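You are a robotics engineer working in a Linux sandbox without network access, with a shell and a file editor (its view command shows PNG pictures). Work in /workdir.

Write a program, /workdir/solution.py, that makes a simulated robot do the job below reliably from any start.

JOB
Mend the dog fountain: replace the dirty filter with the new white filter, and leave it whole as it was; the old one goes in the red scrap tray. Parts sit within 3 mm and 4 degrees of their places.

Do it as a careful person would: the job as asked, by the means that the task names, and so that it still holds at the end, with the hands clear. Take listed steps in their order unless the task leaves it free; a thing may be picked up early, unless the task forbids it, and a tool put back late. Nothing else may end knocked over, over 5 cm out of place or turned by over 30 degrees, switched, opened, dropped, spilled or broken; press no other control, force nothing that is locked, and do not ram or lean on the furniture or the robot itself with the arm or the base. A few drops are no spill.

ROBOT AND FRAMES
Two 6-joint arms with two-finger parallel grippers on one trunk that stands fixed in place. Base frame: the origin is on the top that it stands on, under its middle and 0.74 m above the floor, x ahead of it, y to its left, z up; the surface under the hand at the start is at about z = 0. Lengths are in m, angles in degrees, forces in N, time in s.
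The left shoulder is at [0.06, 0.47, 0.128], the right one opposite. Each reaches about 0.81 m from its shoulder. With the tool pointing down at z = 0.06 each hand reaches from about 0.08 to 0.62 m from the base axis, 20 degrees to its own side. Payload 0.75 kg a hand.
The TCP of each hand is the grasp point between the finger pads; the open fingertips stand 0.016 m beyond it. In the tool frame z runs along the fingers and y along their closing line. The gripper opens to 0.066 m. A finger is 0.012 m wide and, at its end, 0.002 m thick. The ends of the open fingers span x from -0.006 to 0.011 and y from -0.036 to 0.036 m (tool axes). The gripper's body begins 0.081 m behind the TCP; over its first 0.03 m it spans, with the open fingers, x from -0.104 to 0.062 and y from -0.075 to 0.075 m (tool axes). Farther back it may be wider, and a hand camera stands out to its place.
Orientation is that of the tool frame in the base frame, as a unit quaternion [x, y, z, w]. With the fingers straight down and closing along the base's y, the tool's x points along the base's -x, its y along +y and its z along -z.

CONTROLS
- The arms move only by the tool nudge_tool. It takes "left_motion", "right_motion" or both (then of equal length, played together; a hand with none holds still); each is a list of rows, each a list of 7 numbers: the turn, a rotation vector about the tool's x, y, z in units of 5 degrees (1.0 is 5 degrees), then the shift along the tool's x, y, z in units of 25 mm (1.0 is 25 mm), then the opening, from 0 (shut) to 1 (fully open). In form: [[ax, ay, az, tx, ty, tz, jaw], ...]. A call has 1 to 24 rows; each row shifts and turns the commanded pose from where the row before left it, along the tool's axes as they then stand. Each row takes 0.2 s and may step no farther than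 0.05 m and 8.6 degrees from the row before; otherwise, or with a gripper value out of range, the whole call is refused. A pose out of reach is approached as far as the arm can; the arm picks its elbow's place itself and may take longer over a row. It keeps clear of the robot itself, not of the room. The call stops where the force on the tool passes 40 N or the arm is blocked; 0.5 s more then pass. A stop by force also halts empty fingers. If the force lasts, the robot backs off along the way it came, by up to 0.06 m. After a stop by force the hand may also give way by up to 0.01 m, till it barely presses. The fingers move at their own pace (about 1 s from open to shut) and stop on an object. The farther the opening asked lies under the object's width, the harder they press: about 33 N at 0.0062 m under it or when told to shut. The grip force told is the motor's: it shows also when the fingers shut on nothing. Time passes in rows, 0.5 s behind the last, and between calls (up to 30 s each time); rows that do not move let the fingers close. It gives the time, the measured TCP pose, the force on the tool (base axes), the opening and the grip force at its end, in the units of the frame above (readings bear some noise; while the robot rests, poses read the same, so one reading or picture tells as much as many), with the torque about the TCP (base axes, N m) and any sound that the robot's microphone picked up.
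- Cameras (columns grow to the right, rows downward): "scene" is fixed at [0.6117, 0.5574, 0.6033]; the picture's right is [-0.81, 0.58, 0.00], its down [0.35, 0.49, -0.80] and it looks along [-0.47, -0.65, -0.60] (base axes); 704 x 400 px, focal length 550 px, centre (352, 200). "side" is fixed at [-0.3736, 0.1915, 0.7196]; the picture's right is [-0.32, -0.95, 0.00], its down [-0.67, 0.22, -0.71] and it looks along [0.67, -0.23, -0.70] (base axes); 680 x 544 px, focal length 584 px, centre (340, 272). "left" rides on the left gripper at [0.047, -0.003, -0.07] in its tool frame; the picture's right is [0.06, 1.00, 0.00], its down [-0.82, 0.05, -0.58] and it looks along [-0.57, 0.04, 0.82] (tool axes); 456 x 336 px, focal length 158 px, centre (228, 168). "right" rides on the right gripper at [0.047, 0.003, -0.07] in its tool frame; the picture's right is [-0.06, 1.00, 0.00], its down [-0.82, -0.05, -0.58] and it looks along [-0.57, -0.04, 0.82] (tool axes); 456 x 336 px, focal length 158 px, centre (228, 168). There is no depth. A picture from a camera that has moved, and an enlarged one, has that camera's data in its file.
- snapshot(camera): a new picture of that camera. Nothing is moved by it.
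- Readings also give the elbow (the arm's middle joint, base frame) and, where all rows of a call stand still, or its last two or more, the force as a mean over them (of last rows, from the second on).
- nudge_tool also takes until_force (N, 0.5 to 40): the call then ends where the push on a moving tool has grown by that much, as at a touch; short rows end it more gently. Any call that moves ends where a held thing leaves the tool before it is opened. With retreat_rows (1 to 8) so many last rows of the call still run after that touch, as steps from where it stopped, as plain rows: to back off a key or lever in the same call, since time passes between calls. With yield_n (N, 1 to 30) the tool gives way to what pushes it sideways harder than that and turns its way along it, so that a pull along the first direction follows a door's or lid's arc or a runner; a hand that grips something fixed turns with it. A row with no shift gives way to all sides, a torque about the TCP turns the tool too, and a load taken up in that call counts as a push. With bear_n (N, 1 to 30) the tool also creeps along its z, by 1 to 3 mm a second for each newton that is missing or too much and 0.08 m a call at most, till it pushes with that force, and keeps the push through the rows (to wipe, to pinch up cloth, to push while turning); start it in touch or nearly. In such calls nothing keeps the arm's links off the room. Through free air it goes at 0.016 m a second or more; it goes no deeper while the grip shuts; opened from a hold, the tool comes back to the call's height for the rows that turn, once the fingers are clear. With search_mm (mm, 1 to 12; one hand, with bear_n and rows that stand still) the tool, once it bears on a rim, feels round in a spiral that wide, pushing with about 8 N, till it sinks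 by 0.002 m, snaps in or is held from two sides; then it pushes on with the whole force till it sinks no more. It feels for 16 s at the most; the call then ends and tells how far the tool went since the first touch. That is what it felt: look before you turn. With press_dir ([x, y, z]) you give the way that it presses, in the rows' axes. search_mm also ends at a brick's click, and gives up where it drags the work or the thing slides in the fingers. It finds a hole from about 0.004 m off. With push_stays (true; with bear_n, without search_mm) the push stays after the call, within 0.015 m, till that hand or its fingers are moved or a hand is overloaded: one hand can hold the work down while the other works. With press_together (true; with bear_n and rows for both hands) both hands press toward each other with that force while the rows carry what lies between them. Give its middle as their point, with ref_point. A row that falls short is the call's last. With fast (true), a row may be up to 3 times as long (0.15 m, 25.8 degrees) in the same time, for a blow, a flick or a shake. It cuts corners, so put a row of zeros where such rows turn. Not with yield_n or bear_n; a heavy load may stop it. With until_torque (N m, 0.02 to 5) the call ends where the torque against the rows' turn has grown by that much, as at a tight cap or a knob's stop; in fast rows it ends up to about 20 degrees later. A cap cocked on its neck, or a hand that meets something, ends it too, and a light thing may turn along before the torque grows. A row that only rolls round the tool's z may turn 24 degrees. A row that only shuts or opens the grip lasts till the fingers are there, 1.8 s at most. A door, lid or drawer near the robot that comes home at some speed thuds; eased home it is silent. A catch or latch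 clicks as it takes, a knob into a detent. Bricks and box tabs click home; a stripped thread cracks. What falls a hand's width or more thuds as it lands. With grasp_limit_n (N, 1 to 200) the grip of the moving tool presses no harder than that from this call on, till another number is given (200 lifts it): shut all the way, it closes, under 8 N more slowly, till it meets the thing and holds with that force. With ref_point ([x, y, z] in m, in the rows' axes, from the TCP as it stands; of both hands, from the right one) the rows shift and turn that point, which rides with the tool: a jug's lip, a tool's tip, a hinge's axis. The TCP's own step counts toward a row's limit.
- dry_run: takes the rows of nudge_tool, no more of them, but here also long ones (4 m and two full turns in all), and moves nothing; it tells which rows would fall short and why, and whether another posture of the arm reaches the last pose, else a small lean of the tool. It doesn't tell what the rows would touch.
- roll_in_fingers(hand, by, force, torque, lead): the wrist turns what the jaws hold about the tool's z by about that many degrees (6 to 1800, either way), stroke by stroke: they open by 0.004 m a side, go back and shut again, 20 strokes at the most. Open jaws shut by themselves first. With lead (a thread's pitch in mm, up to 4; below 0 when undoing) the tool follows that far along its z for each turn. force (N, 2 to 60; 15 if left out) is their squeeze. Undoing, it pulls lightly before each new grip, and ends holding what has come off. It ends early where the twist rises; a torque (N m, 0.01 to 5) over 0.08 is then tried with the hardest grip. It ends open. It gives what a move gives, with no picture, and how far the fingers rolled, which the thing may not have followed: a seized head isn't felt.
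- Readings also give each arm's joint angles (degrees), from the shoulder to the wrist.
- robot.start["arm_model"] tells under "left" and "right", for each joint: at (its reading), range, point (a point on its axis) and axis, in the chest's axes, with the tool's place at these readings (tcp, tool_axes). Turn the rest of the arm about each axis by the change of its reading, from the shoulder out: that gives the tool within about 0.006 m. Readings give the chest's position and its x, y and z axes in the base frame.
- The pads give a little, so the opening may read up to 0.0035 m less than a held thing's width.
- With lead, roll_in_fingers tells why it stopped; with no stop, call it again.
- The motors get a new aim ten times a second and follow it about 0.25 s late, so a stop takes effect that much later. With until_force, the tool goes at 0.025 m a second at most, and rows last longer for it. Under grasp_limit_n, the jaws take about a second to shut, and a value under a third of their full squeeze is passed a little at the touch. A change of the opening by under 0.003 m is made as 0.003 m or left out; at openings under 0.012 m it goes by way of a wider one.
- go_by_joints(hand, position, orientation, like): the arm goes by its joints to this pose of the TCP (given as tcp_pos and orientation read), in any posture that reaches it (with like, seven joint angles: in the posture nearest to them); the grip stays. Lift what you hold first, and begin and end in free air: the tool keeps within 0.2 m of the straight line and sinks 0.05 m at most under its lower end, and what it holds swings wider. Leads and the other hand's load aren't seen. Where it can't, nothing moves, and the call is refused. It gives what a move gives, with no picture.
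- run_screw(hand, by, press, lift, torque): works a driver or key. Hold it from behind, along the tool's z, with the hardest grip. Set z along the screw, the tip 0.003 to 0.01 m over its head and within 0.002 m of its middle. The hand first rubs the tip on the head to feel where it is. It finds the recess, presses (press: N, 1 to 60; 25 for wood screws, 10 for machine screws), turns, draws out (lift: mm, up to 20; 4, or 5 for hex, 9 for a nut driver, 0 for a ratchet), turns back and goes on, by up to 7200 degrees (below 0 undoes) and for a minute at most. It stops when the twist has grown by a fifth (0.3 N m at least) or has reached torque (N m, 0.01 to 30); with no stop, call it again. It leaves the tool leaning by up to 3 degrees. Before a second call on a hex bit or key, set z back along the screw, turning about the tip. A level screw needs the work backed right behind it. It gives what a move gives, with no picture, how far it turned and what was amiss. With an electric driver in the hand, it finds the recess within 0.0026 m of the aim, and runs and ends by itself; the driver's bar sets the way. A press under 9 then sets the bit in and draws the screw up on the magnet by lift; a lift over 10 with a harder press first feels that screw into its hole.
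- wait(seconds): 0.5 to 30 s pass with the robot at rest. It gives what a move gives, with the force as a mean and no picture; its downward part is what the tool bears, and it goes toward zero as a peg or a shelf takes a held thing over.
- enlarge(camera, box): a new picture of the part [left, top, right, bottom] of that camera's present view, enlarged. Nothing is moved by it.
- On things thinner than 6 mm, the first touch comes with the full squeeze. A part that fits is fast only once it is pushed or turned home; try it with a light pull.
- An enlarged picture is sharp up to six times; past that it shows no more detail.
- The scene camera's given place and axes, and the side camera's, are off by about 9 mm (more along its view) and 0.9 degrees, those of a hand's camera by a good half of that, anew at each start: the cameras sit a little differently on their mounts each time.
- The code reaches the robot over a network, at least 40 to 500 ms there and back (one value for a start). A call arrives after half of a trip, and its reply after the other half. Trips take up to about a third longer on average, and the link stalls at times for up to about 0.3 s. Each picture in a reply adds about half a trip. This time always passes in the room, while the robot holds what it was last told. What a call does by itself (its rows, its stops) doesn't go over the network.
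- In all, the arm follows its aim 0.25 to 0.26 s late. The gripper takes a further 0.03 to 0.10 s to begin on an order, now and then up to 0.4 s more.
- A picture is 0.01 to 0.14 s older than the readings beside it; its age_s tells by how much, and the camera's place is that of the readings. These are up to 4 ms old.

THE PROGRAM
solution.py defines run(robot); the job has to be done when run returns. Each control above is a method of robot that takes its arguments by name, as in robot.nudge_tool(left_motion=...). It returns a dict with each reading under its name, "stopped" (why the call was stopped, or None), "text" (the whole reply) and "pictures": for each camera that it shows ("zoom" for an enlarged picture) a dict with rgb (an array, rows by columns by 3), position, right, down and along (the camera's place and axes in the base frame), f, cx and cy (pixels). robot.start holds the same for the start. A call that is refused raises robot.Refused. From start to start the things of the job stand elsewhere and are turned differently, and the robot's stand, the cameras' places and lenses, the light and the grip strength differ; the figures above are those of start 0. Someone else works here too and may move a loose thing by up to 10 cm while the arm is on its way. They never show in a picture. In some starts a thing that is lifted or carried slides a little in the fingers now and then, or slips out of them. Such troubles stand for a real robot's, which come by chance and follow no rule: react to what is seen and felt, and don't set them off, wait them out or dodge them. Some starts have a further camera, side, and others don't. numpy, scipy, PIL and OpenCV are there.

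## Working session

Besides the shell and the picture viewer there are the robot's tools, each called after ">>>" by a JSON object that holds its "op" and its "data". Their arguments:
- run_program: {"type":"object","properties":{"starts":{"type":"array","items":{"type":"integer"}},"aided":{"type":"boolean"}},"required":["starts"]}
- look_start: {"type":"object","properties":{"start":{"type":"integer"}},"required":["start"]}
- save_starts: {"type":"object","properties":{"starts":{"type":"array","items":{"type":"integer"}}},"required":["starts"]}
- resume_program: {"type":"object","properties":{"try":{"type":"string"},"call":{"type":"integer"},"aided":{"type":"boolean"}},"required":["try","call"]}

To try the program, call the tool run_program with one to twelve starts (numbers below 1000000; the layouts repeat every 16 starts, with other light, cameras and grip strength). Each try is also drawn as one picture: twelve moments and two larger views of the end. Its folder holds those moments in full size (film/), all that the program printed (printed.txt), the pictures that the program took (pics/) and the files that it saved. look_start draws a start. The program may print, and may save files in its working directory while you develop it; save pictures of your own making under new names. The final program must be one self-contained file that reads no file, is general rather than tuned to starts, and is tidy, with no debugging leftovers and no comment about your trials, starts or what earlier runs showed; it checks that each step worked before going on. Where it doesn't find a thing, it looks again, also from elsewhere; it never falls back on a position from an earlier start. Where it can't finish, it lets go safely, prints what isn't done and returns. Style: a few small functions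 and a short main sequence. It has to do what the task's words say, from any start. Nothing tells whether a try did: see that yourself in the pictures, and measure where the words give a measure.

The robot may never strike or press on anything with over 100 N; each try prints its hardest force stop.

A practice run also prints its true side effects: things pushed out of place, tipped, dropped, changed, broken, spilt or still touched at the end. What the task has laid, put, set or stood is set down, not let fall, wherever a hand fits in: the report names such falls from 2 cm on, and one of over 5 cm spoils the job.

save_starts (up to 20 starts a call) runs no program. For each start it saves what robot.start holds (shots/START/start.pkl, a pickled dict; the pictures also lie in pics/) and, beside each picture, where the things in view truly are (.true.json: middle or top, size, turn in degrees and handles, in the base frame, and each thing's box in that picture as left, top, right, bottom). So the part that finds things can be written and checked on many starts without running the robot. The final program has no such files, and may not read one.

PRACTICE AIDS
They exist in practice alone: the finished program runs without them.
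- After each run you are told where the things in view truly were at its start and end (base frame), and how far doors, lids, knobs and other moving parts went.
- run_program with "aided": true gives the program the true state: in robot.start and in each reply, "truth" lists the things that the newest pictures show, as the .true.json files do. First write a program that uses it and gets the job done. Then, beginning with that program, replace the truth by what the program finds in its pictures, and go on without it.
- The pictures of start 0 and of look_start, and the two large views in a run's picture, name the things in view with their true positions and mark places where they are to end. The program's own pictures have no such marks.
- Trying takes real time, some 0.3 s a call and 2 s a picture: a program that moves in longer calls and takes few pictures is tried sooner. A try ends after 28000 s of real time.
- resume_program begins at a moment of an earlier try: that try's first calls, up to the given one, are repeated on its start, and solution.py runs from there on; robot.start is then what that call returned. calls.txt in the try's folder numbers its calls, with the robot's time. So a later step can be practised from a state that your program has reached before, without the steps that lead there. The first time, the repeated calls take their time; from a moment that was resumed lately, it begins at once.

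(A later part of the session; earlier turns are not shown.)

View /tmp/a.png

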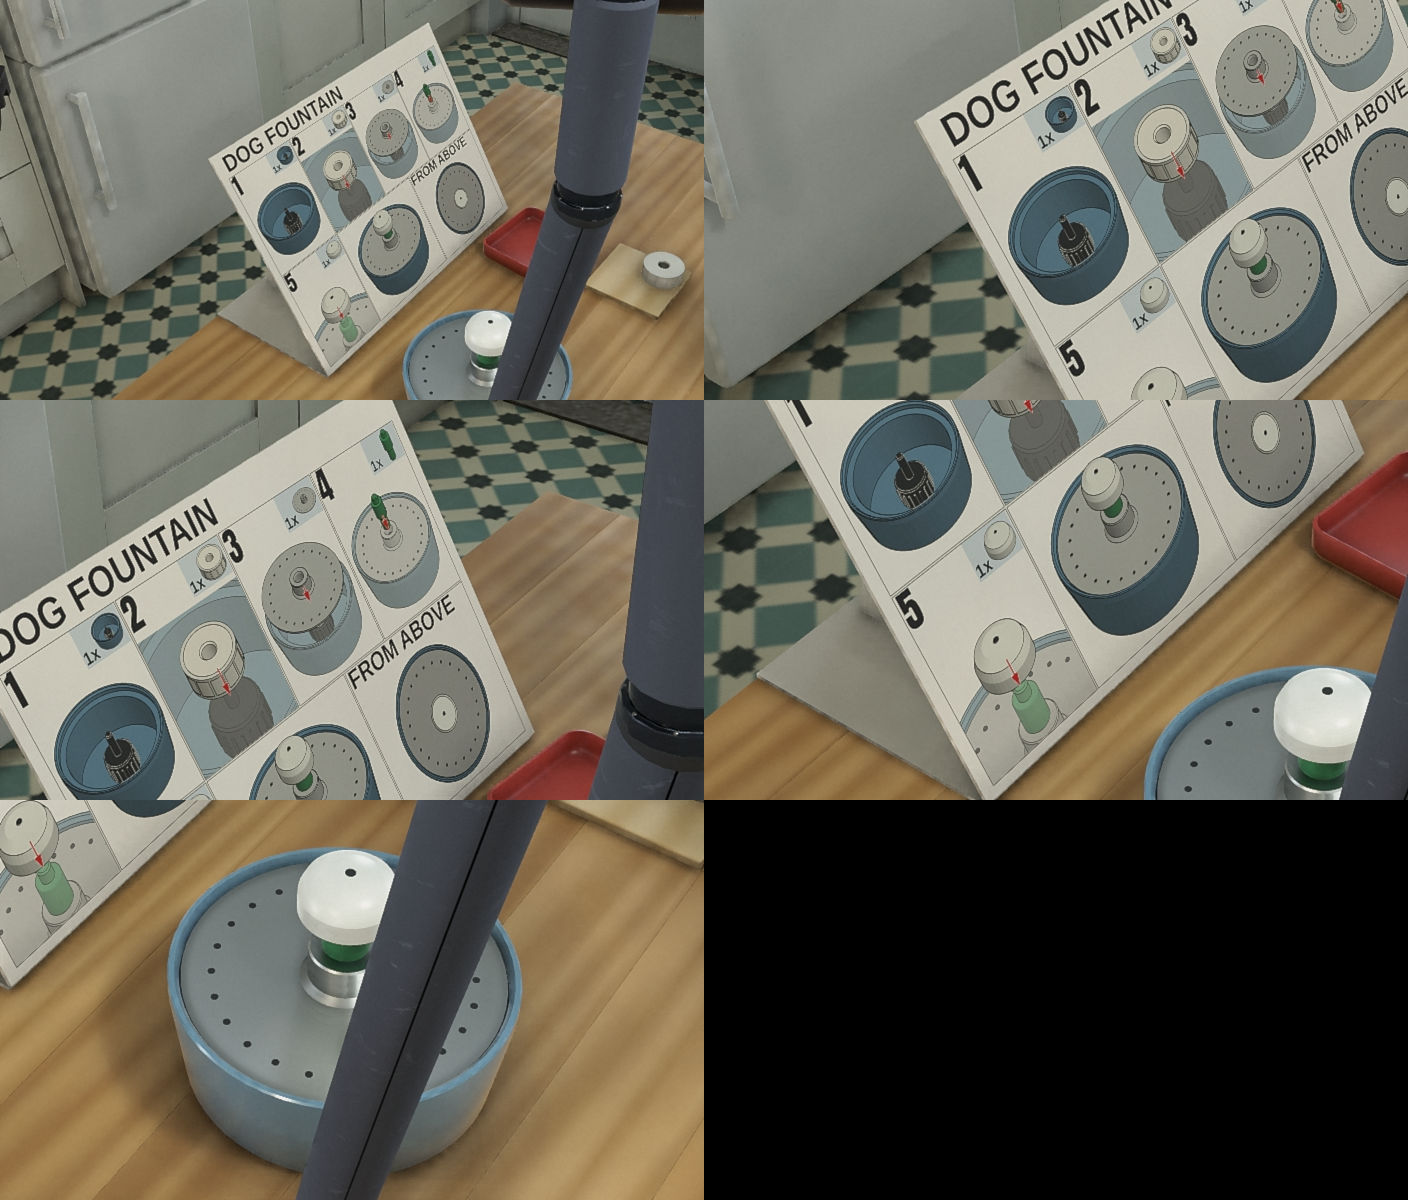

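```bash
cd /workdir; cat > solution.py <<'E'
def run(robot):
    for y in (75,135,195):
        for x in (205,295):
            r=robot.enlarge(camera='scene',box=[x,y,x+117,y+66])
    r=robot.enlarge(camera='scene',box=[320,235,437,301])
    r=robot.enlarge(camera='scene',box=[205,130,400,240])
    print(r['text'])
E
```

```text
(no output)
```

>>> {"op": "run_program", "data": {"starts": [15]}}

```text
start 15: the program ran to its end; ended at 3 s after 8 calls; force stops 0; side effects: none; picture: runs/003_start15/film.png
truly, at the start (base frame, m): dog fountain bowl middle [0.229, -0.068, 0.039], turned -57.0 degrees; white filter middle [0.365, -0.363, 0.018], turned 134.0 degrees; fountain drinking dish middle [0.229, -0.068, 0.075], turned -57.0 degrees; fountain spout middle [0.229, -0.068, 0.095], turned -57.0 degrees; fountain bell middle [0.229, -0.068, 0.13], turned -57.0 degrees; scrap tray top [0.481, -0.224, 0.004], turned -43.0 degrees; filter board middle [0.367, -0.302, 0.004], turned -42.0 degrees; red scrap tray middle [0.481, -0.224, 0.013], turned -43.0 degrees
truly, at the end (base frame, m): dog fountain bowl middle [0.229, -0.068, 0.039], turned -57.0 degrees; white filter middle [0.365, -0.363, 0.018], turned 134.0 degrees; fountain drinking dish middle [0.229, -0.068, 0.075], turned -57.0 degrees; fountain spout middle [0.229, -0.068, 0.095], turned -57.0 degrees; fountain bell middle [0.229, -0.068, 0.13], turned -57.0 degrees; scrap tray top [0.481, -0.224, 0.004], turned -43.0 degrees; filter board middle [0.367, -0.302, 0.004], turned -42.0 degrees; red scrap tray middle [0.481, -0.224, 0.013], turned -43.0 degrees
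3.61 times; it has an f, cx and cy of its own
```

```bash
cd /workdir; python3 -c "
from PIL import Image
import glob
fs=sorted(glob.glob('runs/003_start15/pics/*zoom*.png'))
W=Image.new('RGB',(1408,1600))
for i,f in enumerate(fs): W.paste(Image.open(f),((i%2)*704,(i//2)*400))
W.save('/tmp/a.png')
"
```

```text
(no output)
```

View /tmp/a.png

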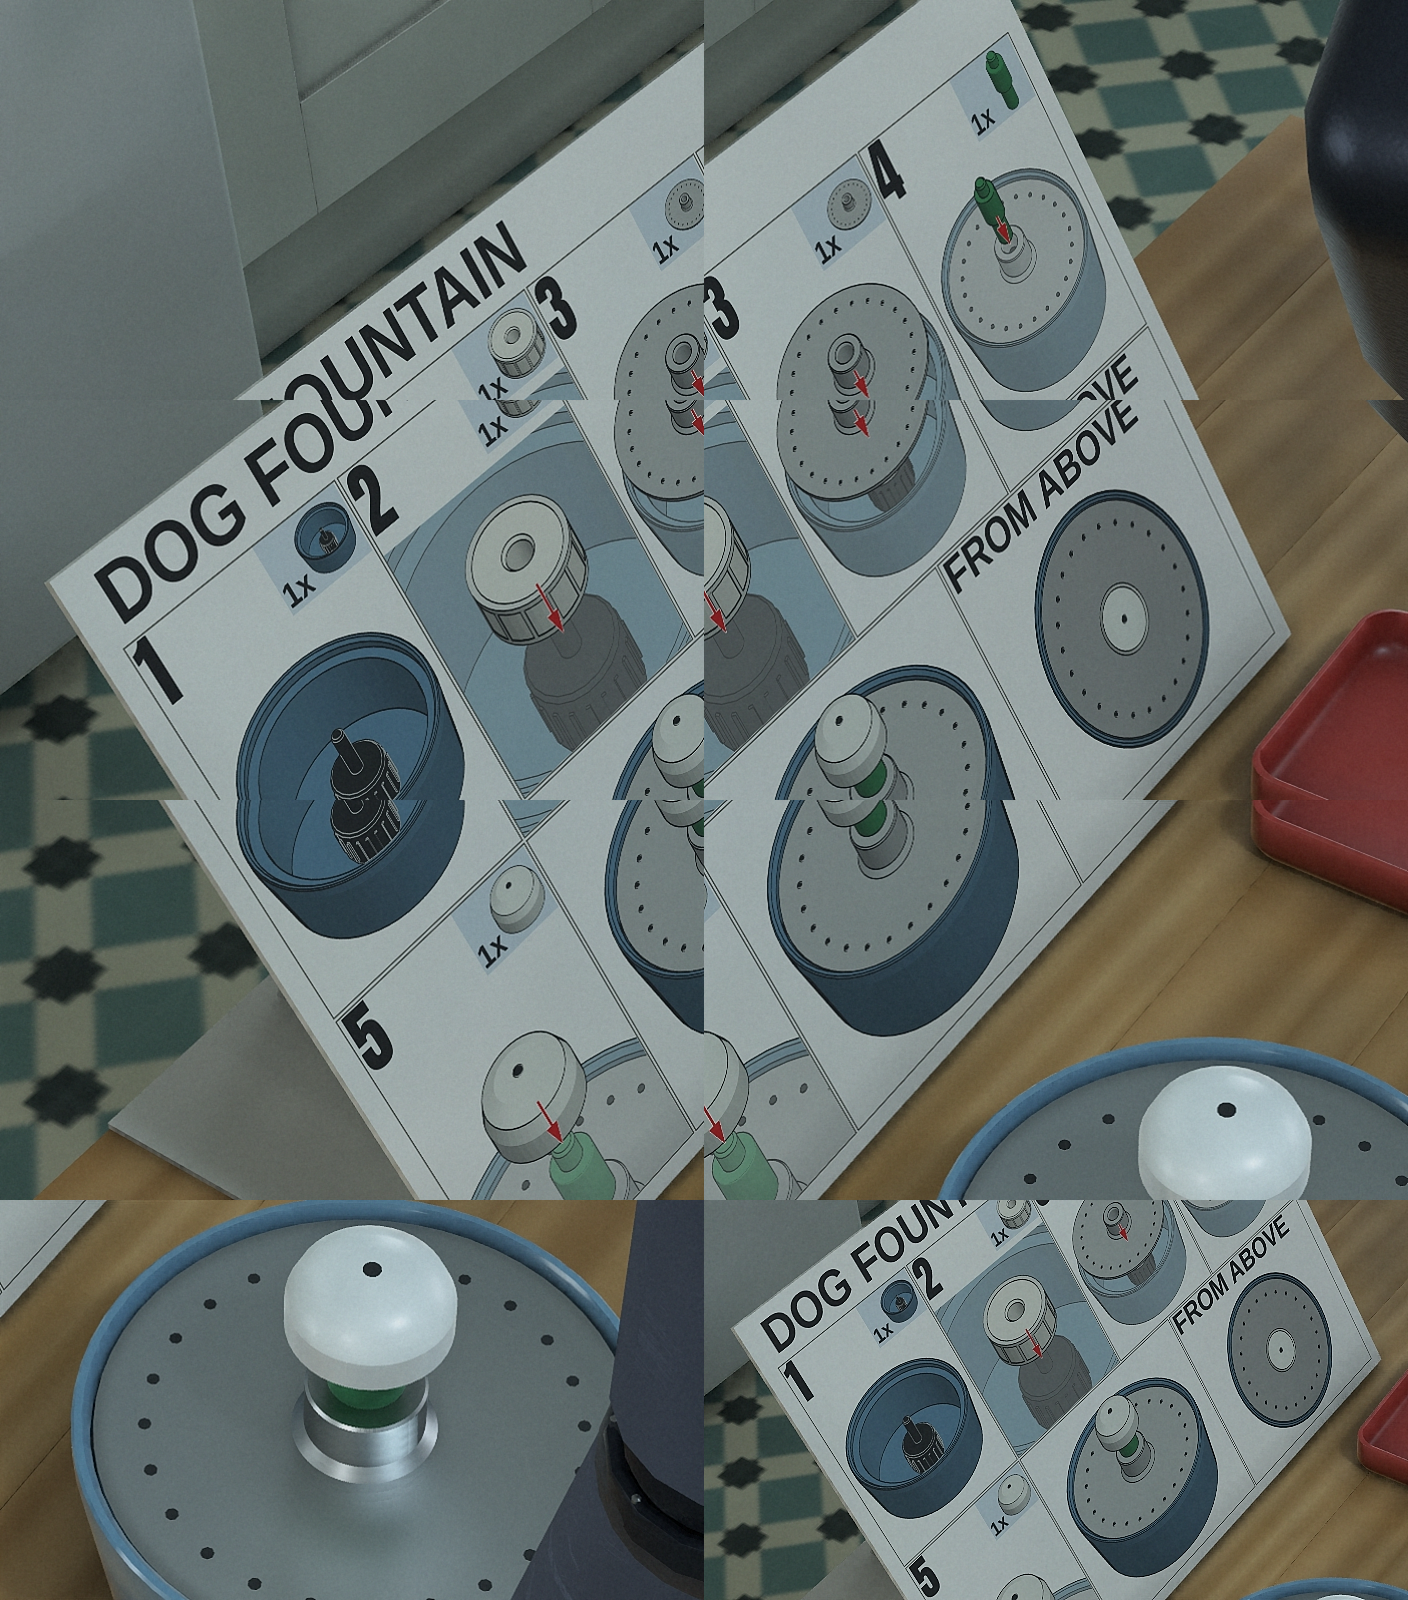

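```bash
mkdir -p /workdir/dev; cd /workdir; cat > dev/lib0.py <<'E'
import numpy as np
from scipy.spatial.transform import Rotation as Rot
np.set_printoptions(precision=4,suppress=True,linewidth=200)
def tool_frame(heading, tilt=0.0):
    """fingers lean by tilt (deg) from straight down toward heading (deg)"""
    R0=np.array([[-1,0,0],[0,1,0],[0,0,-1.]])
    return Rot.from_euler('z',heading,degrees=True).as_matrix()@Rot.from_euler('y',-tilt,degrees=True).as_matrix()@R0
class Arm:
    def __init__(s,robot,name):
        s.robot=robot; s.name=name; s.r=robot.start; s.jaw=1.0
        s.sh=np.array([0.06,0.47 if name=='left' else -0.47,0.128])
    @property
    def p(s): return np.array(s.r[s.name+'_tcp_pos'])
    @property
    def R(s): return Rot.from_quat(s.r[s.name+'_orientation']).as_matrix()
    def rows(s,p,R,step=0.03,astep=7,n=None):
        p0,R0=s.p,s.R
        rv=Rot.from_matrix(R0.T@R).as_rotvec()
        if n is None: n=int(max(1,np.ceil(np.linalg.norm(p-p0)/step),np.ceil(np.degrees(np.linalg.norm(rv))/astep)))
        out=[]
        for i in range(n):
            Ri=R0@Rot.from_rotvec(rv*i/n).as_matrix()
            out.append([*(np.degrees(rv)/n/5),*(Ri.T@(p-p0)/n/0.025),s.jaw])
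        return [[float(v) for v in r] for r in out]
    def nudge(s,rows,**k):
        for i in range(0,len(rows),24):
            s.r=s.robot.nudge_tool(**{s.name+'_motion':rows[i:i+24]},**k)
            if s.r['stopped']: print('STOP',s.r['stopped']);break
        return s.r
    def go(s,p,R=None,it=1,step=0.03,**k):
        p=np.array(p,float)
        if R is None: R=s.R
        for i in range(it):
            s.nudge(s.rows(p,R,step),**k)
            print(f't={s.r["t"]}',s.name,'err mm',np.round((s.p-p)*1000,1),'deg',np.round(np.degrees(Rot.from_matrix(s.R@R.T).as_rotvec()),1),'F',s.r[s.name+'_contact_force'],'w',s.r[s.name+'_grip_width'],s.r[s.name+'_joint angles'])
    def grip(s,j,**k):
        s.jaw=j; s.nudge([[0,0,0,0,0,0,j]],**k)
        print('grip',s.r[s.name+'_grip_width'],s.r[s.name+'_finger_force'],s.p)
def truth(r):
    return {t['name']:t for t in r['truth']} if isinstance(r['truth'],list) else r['truth']
def zoom_at(robot,cam,pic,P,half):
    d=np.array(P)-pic['position']; z=d@pic['along']
    u=pic['cx']+pic['f']*(d@pic['right'])/z; v=pic['cy']+pic['f']*(d@pic['down'])/z
    h=pic['f']*half/z; H,W=pic['rgb'].shape[:2]
    return robot.enlarge(camera=cam,box=[int(max(0,u-h*W/H)),int(max(0,v-h)),int(min(W,u+h*W/H)),int(min(H,v+h))])
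E
cat dev/lib0.py > solution.py; cat >> solution.py <<'E'
def run(robot):
    print(robot.start['truth'])
    a=Arm(robot,'right')
    c=np.array([0.198,-0.1,0])
    h=np.degrees(np.arctan2(*(c-a.sh)[1::-1]))
    u=np.array([np.cos(np.radians(h)),np.sin(np.radians(h)),0])
    a.go(c+[0,0,0.22],tool_frame(h),it=3)
    print(a.r['text']); print(a.r.keys(), a.r['pictures'].keys())
    for i in range(3):
        a.nudge([[0,0,0,0,0,0,1]]); print(a.p)
    for i in range(8):
        a.nudge([[0,0,0,0.04,0,0,1]]); print(a.p)
    for i in range(8):
        a.nudge([[0,0,0,-0.04,0,0,1]]); print(a.p)
    for i in range(8):
        a.nudge([[0,0,0,0,0.04,0,1]]); print(a.p)
    for i in range(8):
        a.nudge([[0,0,0,0,0,0.04,1]]); print(a.p)
    a.go(c-0.06*u+[0,0,0.16],tool_frame(h,45),it=2)
    a.go(c-0.06*u+[0,0,0.12],tool_frame(h,45),it=2)
    robot.enlarge(camera='right',box=[114,84,342,252])
    a.grip(0)
    robot.enlarge(camera='right',box=[114,84,342,252])
    robot.snapshot(camera='side')
E
cat > dev/mont.py <<'E'
import sys
from PIL import Image, ImageDraw
cols=int(sys.argv[1]); fs=sys.argv[2:]
ims=[Image.open(f).convert('RGB') for f in fs]
w=max(i.width for i in ims); h=max(i.height for i in ims)
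W=Image.new('RGB',(w*cols,h*((len(ims)+cols-1)//cols)))
for i,(m,f) in enumerate(zip(ims,fs)):
    ImageDraw.Draw(m).text((3,3),f.split('/')[-1],fill=(255,255,0))
    W.paste(m,((i%cols)*w,(i//cols)*h))
W.save('/tmp/a.png')
E
```

```text
(no output)
```

>>> {"op": "run_program", "data": {"starts": [0], "aided": true}}

```text
start 0: the program ran to its end; ended at 51 s after 46 calls; force stops 0; side effects: none; picture: runs/004_start0/film.png
truly, at the start (base frame, m): dog fountain bowl middle [0.198, -0.1, 0.039], turned 129.0 degrees; white filter middle [0.139, 0.256, 0.016], turned -132.0 degrees; fountain drinking dish middle [0.198, -0.1, 0.075], turned 129.0 degrees; fountain spout middle [0.198, -0.1, 0.095], turned 129.0 degrees; fountain bell middle [0.198, -0.1, 0.13], turned 129.0 degrees; scrap tray top [0.011, 0.194, 0.004], turned 91.0 degrees; filter board middle [0.146, 0.192, 0.004], turned 93.0 degrees; red scrap tray middle [0.011, 0.194, 0.013], turned 91.0 degrees
truly, at the end (base frame, m): dog fountain bowl middle [0.198, -0.1, 0.039], turned 129.0 degrees; white filter middle [0.139, 0.256, 0.016], turned -132.0 degrees; fountain drinking dish middle [0.198, -0.1, 0.075], turned 129.0 degrees; fountain spout middle [0.198, -0.1, 0.095], turned 129.0 degrees; fountain bell middle [0.198, -0.1, 0.13], turned 129.0 degrees; scrap tray top [0.011, 0.194, 0.004], turned 91.0 degrees; filter board middle [0.146, 0.192, 0.004], turned 93.0 degrees; dog fountain leaflet middle [-0.165, -0.01, 0.133], turned 90.0 degrees; red scrap tray middle [0.011, 0.194, 0.013], turned 91.0 degrees

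left_joint angles: [52.0, 18.6, 0.0, 58.3, 0.0, 104.2, 51.6]
left_elbow: [0.1541, 0.3499, 0.393]
right_tcp_pos: [0.1977, -0.1004, 0.2198]
right_orientation: [-0.571, 0.821, -0.002, -0.001]
right_contact_force: [-1.1, -3.6, -1.3]
right_ft_torque: [0.02, -0.05, -0.08]
right_grip_width: 0.066
right_finger_force: 0.0
right_joint angles: [69.6, 6.9, 0.0, 82.9, -0.1, 90.4, -0.2]
right_elbow: [0.093, -0.3809, 0.4189]
right joints allow a turn about the tool's z of: [170.0, -170.0]
chest position: [0.0, 0.0001, 0.1279]
chest axes: [[1.0, 0.0, 0.0], [0.0, 1.0, 0.0], [0.0, 0.0, 1.0]]
dict_keys(['stopped', 'text', 't', 'left_tcp_pos', 'left_orientation', 'left_contact_force', 'left_ft_torque', 'left_grip_width', 'left_finger_force', 'left_joint angles', 'left_elbow', 'right_tcp_pos', 'right_orientation', 'right_contact_force', 'right_ft_torque', 'right_grip_width', 'right_finger_force', 'right_joint angles', 'right_elbow', "right joints allow a turn about the tool's z of", 'chest position', 'chest axes', 'truth', 'pictures']) dict_keys([])
[ 0.1977 -0.1004  0.2198]
[ 0.1976 -0.1003  0.2199]
[ 0.1976 -0.1002  0.2199]
[ 0.1976 -0.1002  0.2199]
[ 0.1975 -0.1001  0.2198]
[ 0.1972 -0.1006  0.2189]
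[ 0.1969 -0.1014  0.217 ]
[ 0.1968 -0.1015  0.2168]
[ 0.1965 -0.1026  0.2156]
[ 0.1961 -0.1033  0.2147]
[ 0.1958 -0.104   0.2149]
[ 0.1957 -0.1042  0.2146]
[ 0.1957 -0.1042  0.2147]
[ 0.1956 -0.1041  0.2148]
[ 0.1956 -0.1041  0.2149]
[ 0.1957 -0.1036  0.2163]
[ 0.1958 -0.1034  0.2167]
[ 0.196  -0.1024  0.218 ]
[ 0.1966 -0.1015  0.2177]
[ 0.1966 -0.1014  0.218 ]
[ 0.1966 -0.1013  0.2181]
[ 0.1955 -0.1012  0.2184]
[ 0.1945 -0.1005  0.2183]
[ 0.1936 -0.1001  0.2183]
[ 0.1924 -0.0994  0.2184]
[ 0.1923 -0.0993  0.2185]
[ 0.1914 -0.0988  0.2186]
[ 0.1912 -0.0983  0.2187]
[ 0.1908 -0.0972  0.2184]
[ 0.1909 -0.0966  0.2175]
[ 0.1909 -0.0965  0.2172]
[ 0.1908 -0.0961  0.2159]
[ 0.1908 -0.0957  0.2156]
[ 0.1909 -0.0958  0.2149]
[ 0.1909 -0.0956  0.2146]
t=44.1 right err mm [-3.5  0.6 -2.9] deg [-0.6  0.3  0.2] F [2.5, 3.2, 0.7] w 0.066 [70.4, -26.2, 0.0, 140.4, -1.1, 21.5, 1.6]
t=45.1 right err mm [-0.3 -1.  -2.9] deg [-0.3  0.4 -0.4] F [-1.0, 2.9, -0.8] w 0.066 [69.5, -26.3, 0.0, 140.7, 0.0, 21.1, 0.4]
t=46.4 right err mm [1.3 0.3 6.6] deg [ 1.  -0.5  0. ] F [-0.5, 0.7, 2.0] w 0.066 [69.4, -22.6, 0.0, 145.4, 0.0, 11.1, -0.3]
t=47.4 right err mm [ 0.9  0.4 -0.3] deg [-0.  0.  0.] F [0.3, 1.2, 3.0] w 0.066 [69.3, -21.4, 0.0, 145.5, 1.3, 10.9, -1.5]
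grip 0.0 25.7 [ 0.1782 -0.1563  0.1191]
```

```bash
cd /workdir; head -c 3500 runs/004_start0/printed.txt | tail -c 2000; echo; ls runs/004_start0/pics; cat runs/004_start0/calls.txt | head -8; python3 dev/mont.py 2 runs/004_start0/pics/04*.png
```

```text
tcp_pos: [0.3315, 0.1227, 0.2616]
left_orientation: [0.003, 1.0, 0.007, -0.006]
left_contact_force: [3.5, -2.8, 2.1]
left_ft_torque: [0.04, 0.01, -0.01]
left_grip_width: 0.066
left_finger_force: 0.0
left_joint angles: [52.0, 18.6, 0.0, 58.3, 0.0, 104.2, 51.6]
left_elbow: [0.1541, 0.3499, 0.393]
right_tcp_pos: [0.1977, -0.1004, 0.2198]
right_orientation: [-0.571, 0.821, -0.002, -0.001]
right_contact_force: [-1.1, -3.6, -1.3]
right_ft_torque: [0.02, -0.05, -0.08]
right_grip_width: 0.066
right_finger_force: 0.0
right_joint angles: [69.6, 6.9, 0.0, 82.9, -0.1, 90.4, -0.2]
right_elbow: [0.093, -0.3809, 0.4189]
right joints allow a turn about the tool's z of: [170.0, -170.0]
chest position: [0.0, 0.0001, 0.1279]
chest axes: [[1.0, 0.0, 0.0], [0.0, 1.0, 0.0], [0.0, 0.0, 1.0]]
dict_keys(['stopped', 'text', 't', 'left_tcp_pos', 'left_orientation', 'left_contact_force', 'left_ft_torque', 'left_grip_width', 'left_finger_force', 'left_joint angles', 'left_elbow', 'right_tcp_pos', 'right_orientation', 'right_contact_force', 'right_ft_torque', 'right_grip_width', 'right_finger_force', 'right_joint angles', 'right_elbow', "right joints allow a turn about the tool's z of", 'chest position', 'chest axes', 'truth', 'pictures']) dict_keys([])
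[ 0.1977 -0.1004  0.2198]
[ 0.1976 -0.1003  0.2199]
[ 0.1976 -0.1002  0.2199]
[ 0.1976 -0.1002  0.2199]
[ 0.1975 -0.1001  0.2198]
[ 0.1972 -0.1006  0.2189]
[ 0.1969 -0.1014  0.217 ]
[ 0.1968 -0.1015  0.2168]
[ 0.1965 -0.1026  0.2156]
[ 0.1961 -0.1033  0.2147]
[ 0.1958 -0.104   0.2149]
[ 0.1957 -0.1042  0.2146]
[ 0.1957 -0.1042  0.2147]
[ 0.1956 -0.1041  0.2148]
[ 0.1956 -0.1041  0.2149]
[ 0.1957 -0.1036  0.2163]
[ 0.1958 -0.1034  0.2167]
[ 0.196  -0.1024  0.218 ]
[ 0.1966 -0.1015  0.2177]
[ 0.1966 -0.1014  0.218 ]
[ 0.1966 -0.1013  0.2181]
[ 0.1955 -0.1012  0.2184]
[ 0.1945 -0.1005  0.2183]
[ 0.1936 -0.1001  0.2183]
[ 0.1924 -0.0994  0.2184]
[ 0.1923 -0.0993  0.2185]
[ 0.1914 -0.0988  0.2186]
[ 0.1912 -0.0983  0.2187]
[ 0.1908 -0.0972  0.2184]
[ 
000_left.json
000_left.png
000_right.json
000_right.png
000_scene.json
000_scene.png
000_side.json
000_side.png
051_zoom.json
051_zoom.png
054_zoom.json
054_zoom.png
055_side.json
055_side.png
1 2.7 s nudge_tool
2 3.8 s nudge_tool
3 4.9 s nudge_tool
4 6.0 s nudge_tool
5 7.0 s nudge_tool
6 8.1 s nudge_tool
7 9.2 s nudge_tool
8 10.2 s nudge_toolTraceback (most recent call last):
  File "/workdir/dev/mont.py", line 4, in <module>
    ims=[Image.open(f).convert('RGB') for f in fs]
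         ~~~~~~~~~~^^^
    fp = builtins.open(filename, "rb")
FileNotFoundError: [Errno 2] No such file or directory: 'runs/004_start0/pics/04*.png'
```

View /tmp/a.png

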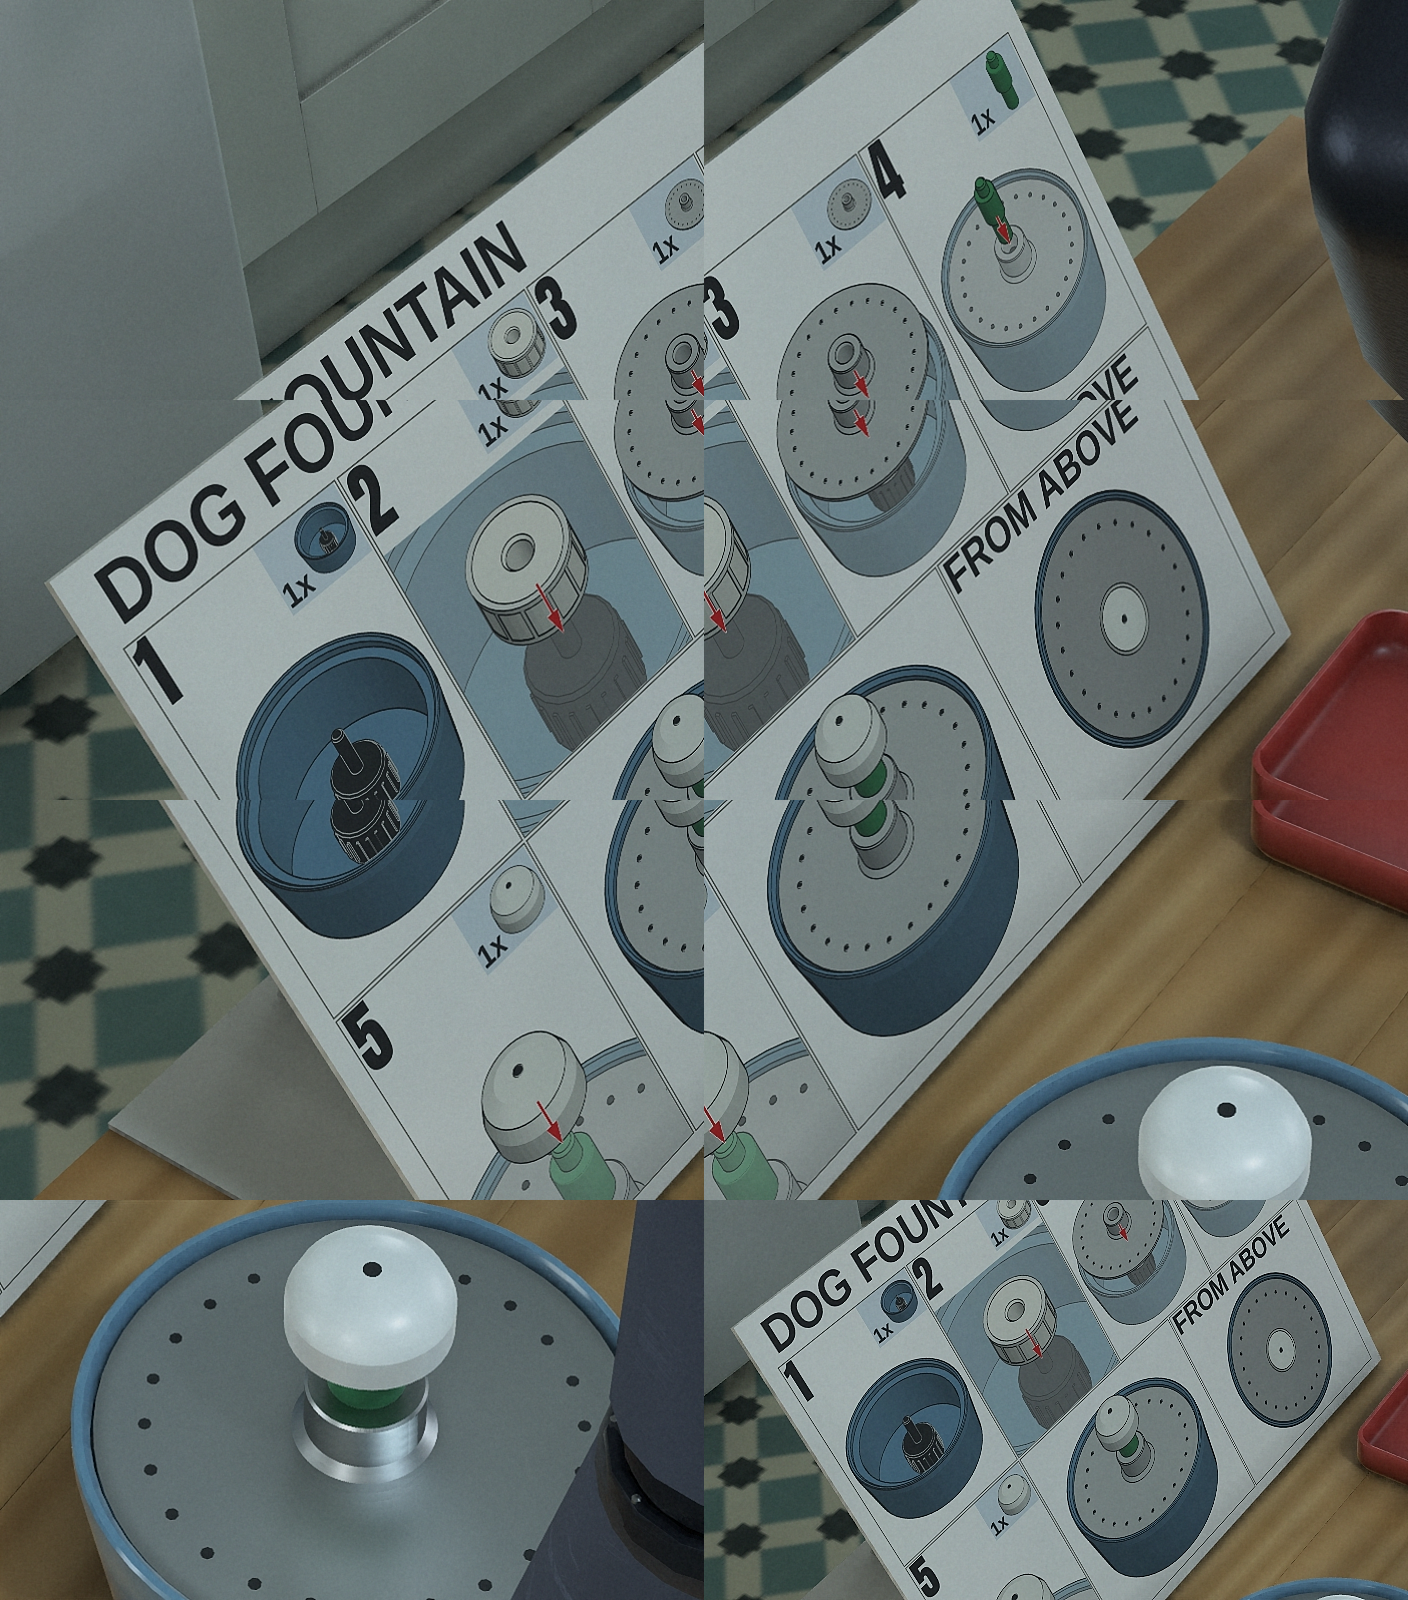

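View /workdir/runs/004_start0/film.png

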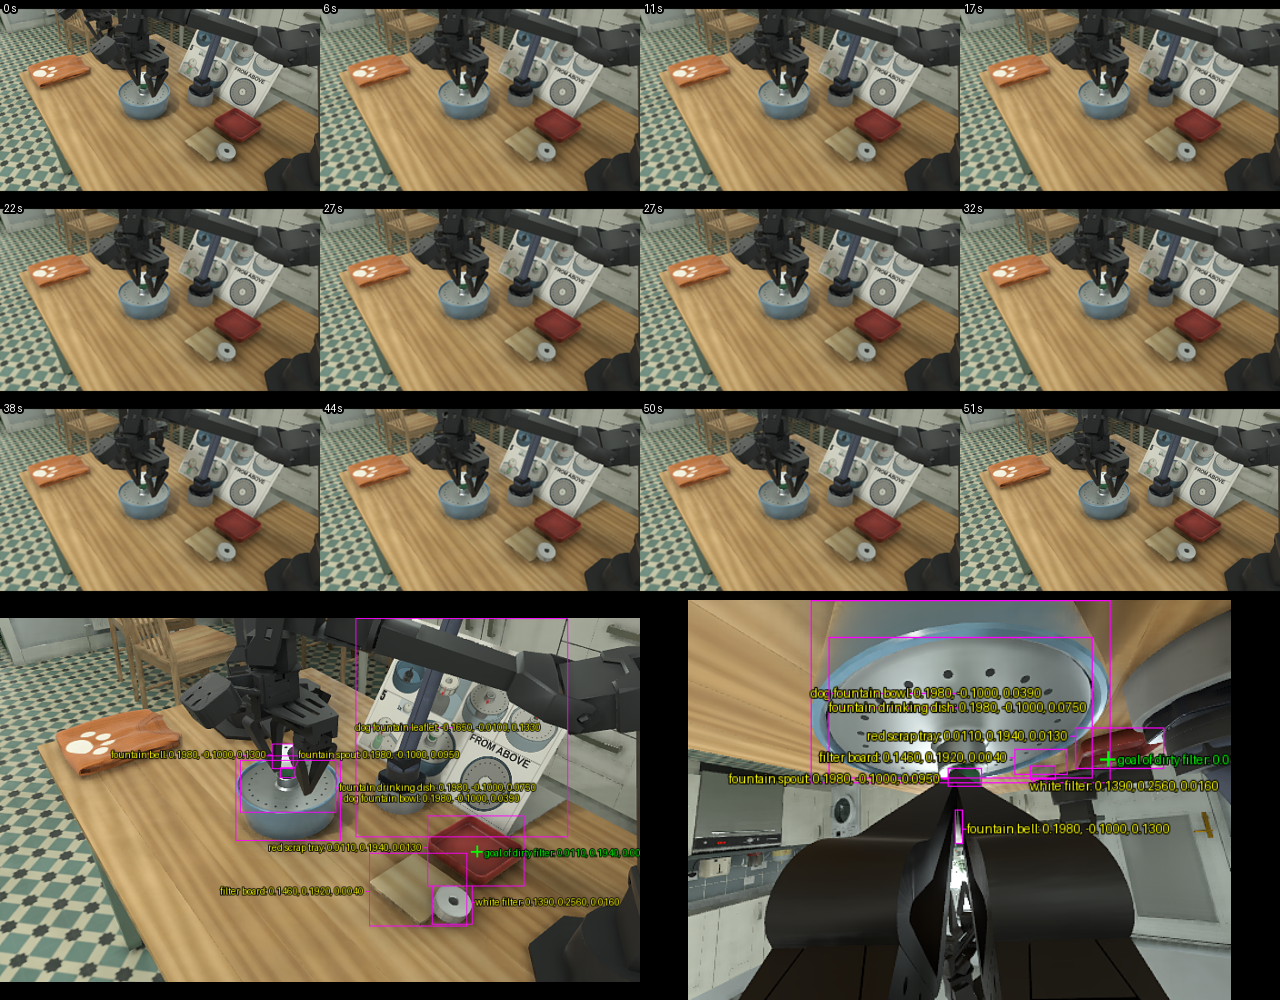

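```bash
cd /workdir; rm /tmp/a.png; grep -E "^t=" runs/004_start0/printed.txt | head -3; python3 dev/mont.py 2 runs/004_start0/pics/05[14]*.png
```

```text
t=2.7 right err mm [ 0.5 -1.5  0.5] deg [-0.4 -0.3 -0.6] F [-2.7, -3.0, -1.2] w 0.066 [69.6, 6.8, 0.0, 83.0, -0.4, 90.5, 0.7]
t=3.8 right err mm [1.  0.3 0.5] deg [ 0.2 -0.4  0.1] F [-0.7, -1.6, 0.1] w 0.066 [69.6, 6.8, 0.0, 83.0, -0.3, 90.1, -0.1]
t=4.9 right err mm [-0.3 -0.4 -0.2] deg [-0.3 -0.   0.1] F [-1.1, -3.6, -1.3] w 0.066 [69.6, 6.9, 0.0, 82.9, -0.1, 90.4, -0.2]
```

View /tmp/a.png

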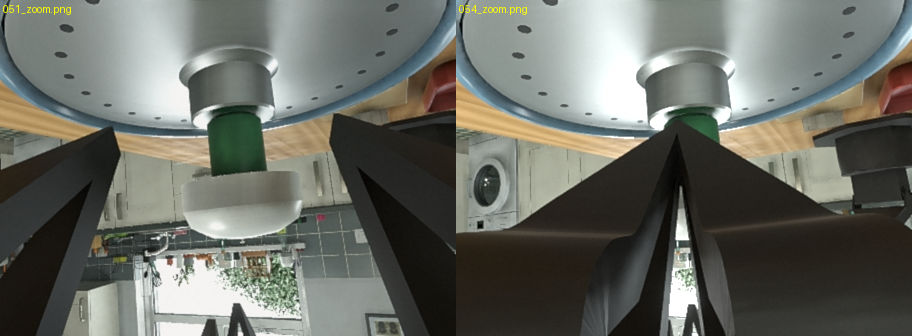

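```bash
cd /workdir; cat dev/lib0.py > solution.py; cat >> solution.py <<'E'
def run(robot):
    a=Arm(robot,'right'); b=Arm(robot,'left')
    c=np.array([0.198,-0.1,0])
    h=np.degrees(np.arctan2(*(c-a.sh)[1::-1]))
    u=np.array([np.cos(np.radians(h)),np.sin(np.radians(h)),0]); v=np.array([-u[1],u[0],0])
    b.go([0.25,0.25,0.25],tool_frame(-60))
    a.r=b.r
    a.go(c+[0,0,0.24]-0.05*u,tool_frame(h,-10),it=1)
    p=robot.snapshot(camera='right')['pictures']['right']
    zoom_at(robot,'right',p,c+[0,0,0.08],0.11)
    a.go(c-0.07*u+[0,0,0.17],tool_frame(h,45),it=1)
    a.go(c-0.06*u+[0,0,0.12],tool_frame(h,45),it=2)
    p=robot.snapshot(camera='right')['pictures']['right']
    zoom_at(robot,'right',p,c+[0,0,0.10],0.05)
    c=c+0.004*v
    a.go(c-0.02*u+[0,0,0.10],tool_frame(h,45),it=2)
    robot.snapshot(camera='right')
    a.go(c-0.0*u+[0,0,0.088],tool_frame(h,45),it=2,step=0.01)
    robot.snapshot(camera='right')
    s=robot.snapshot(camera='side')['pictures']['side']
    zoom_at(robot,'side',s,c+[0,0,0.10],0.08)
    s2=robot.snapshot(camera='scene')['pictures']['scene']
    zoom_at(robot,'scene',s2,c+[0,0,0.10],0.07)
E
```

```text
(no output)
```

>>> {"op": "run_program", "data": {"starts": [0], "aided": true}}

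```text
start 0: the program ran to its end; ended at 20 s after 19 calls; force stops 0; side effects: none; picture: runs/005_start0/film.png
truly, at the start (base frame, m): dog fountain bowl middle [0.198, -0.1, 0.039], turned 129.0 degrees; white filter middle [0.139, 0.256, 0.016], turned -132.0 degrees; fountain drinking dish middle [0.198, -0.1, 0.075], turned 129.0 degrees; fountain spout middle [0.198, -0.1, 0.095], turned 129.0 degrees; fountain bell middle [0.198, -0.1, 0.13], turned 129.0 degrees; scrap tray top [0.011, 0.194, 0.004], turned 91.0 degrees; filter board middle [0.146, 0.192, 0.004], turned 93.0 degrees; red scrap tray middle [0.011, 0.194, 0.013], turned 91.0 degrees
truly, at the end (base frame, m): dog fountain bowl middle [0.198, -0.1, 0.039], turned 129.0 degrees; white filter middle [0.139, 0.256, 0.016], turned -132.0 degrees; fountain drinking dish middle [0.198, -0.1, 0.075], turned 129.0 degrees; fountain spout middle [0.198, -0.1, 0.095], turned 129.0 degrees; fountain bell middle [0.198, -0.1, 0.13], turned 129.0 degrees; scrap tray top [0.011, 0.194, 0.004], turned 91.0 degrees; filter board middle [0.146, 0.192, 0.004], turned 93.0 degrees; red scrap tray middle [0.011, 0.194, 0.013], turned 91.0 degrees; dog fountain leaflet middle [-0.165, -0.01, 0.133], turned 90.0 degrees
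t=2.5 left err mm [ 0.6 -1.8  0.9] deg [-0.4 -0.2  0.4] F [2.3, -4.2, 3.1] w 0.066 [49.3, -12.8, 0.0, 99.6, 0.1, 92.9, -10.4]
t=5.5 right err mm [1.7 0.8 3.1] deg [ 0.8 -0.7 -0.7] F [-0.3, 0.4, 2.1] w 0.066 [69.5, 3.7, 0.0, 83.2, -0.3, 102.4, 0.6]
t=8.9 right err mm [-1.7 -1.1 -1.8] deg [-1.2  0.3  0.8] F [1.9, 3.3, 1.0] w 0.066 [69.5, -29.4, 0.0, 140.1, 1.0, 25.7, -1.7]
t=10.1 right err mm [0.8 0.2 2.9] deg [ 0.6 -0.4 -0. ] F [0.1, -0.4, 2.5] w 0.066 [69.6, -22.1, 0.0, 145.6, -1.1, 10.8, 0.9]
t=11.2 right err mm [-0.7  0.4 -0.1] deg [ 0.4  0.2 -0.1] F [-1.7, 0.2, 3.7] w 0.066 [69.6, -21.6, 0.0, 145.7, 1.0, 10.6, -0.7]
t=13.5 right err mm [ 1.4 -3.8 -6.8] deg [-0.9  0.4 -0.3] F [-0.7, -4.0, 0.7] w 0.066 [70.1, -10.0, 0.0, 141.0, -6.6, 5.0, 7.2]
t=14.5 right err mm [ 0.1  0.6 -3.7] deg [-0.8 -0.1  0.1] F [1.0, -0.3, -3.4] w 0.066 [70.6, -9.8, 0.0, 140.1, -8.9, 5.5, 9.2]
t=16.5 right err mm [-2.5  0.1  5.6] deg [ 0.8 -0.3  0.3] F [-0.8, -2.7, 1.3] w 0.066 [70.8, -6.1, 0.0, 137.8, -13.8, 2.6, 14.4]
t=17.6 right err mm [-1.2  0.  -0.6] deg [0.2 0.3 0. ] F [-1.1, -3.3, 1.0] w 0.066 [70.6, -5.0, 0.0, 137.8, -14.4, 2.2, 15.3]
```

```bash
cd /workdir; cat > dev/last.sh <<'E'
ls -d /workdir/runs/* | sort | tail -${1:-1}
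E
R=$(sh dev/last.sh); ls $R/pics/*.png | xargs -n1 basename | tr '\n' ' '; tail -2 $R/calls.txt; python3 dev/mont.py 3 $(ls $R/pics/*.png | grep -v -E "000_|side|scene")
```

```text
000_left.png 000_right.png 000_scene.png 000_side.png 004_right.png 005_zoom.png 010_right.png 011_zoom.png 014_right.png 018_right.png 019_side.png 020_zoom.png 021_scene.png 022_zoom.png 18 19.4 s snapshot
19 19.9 s enlarge
```

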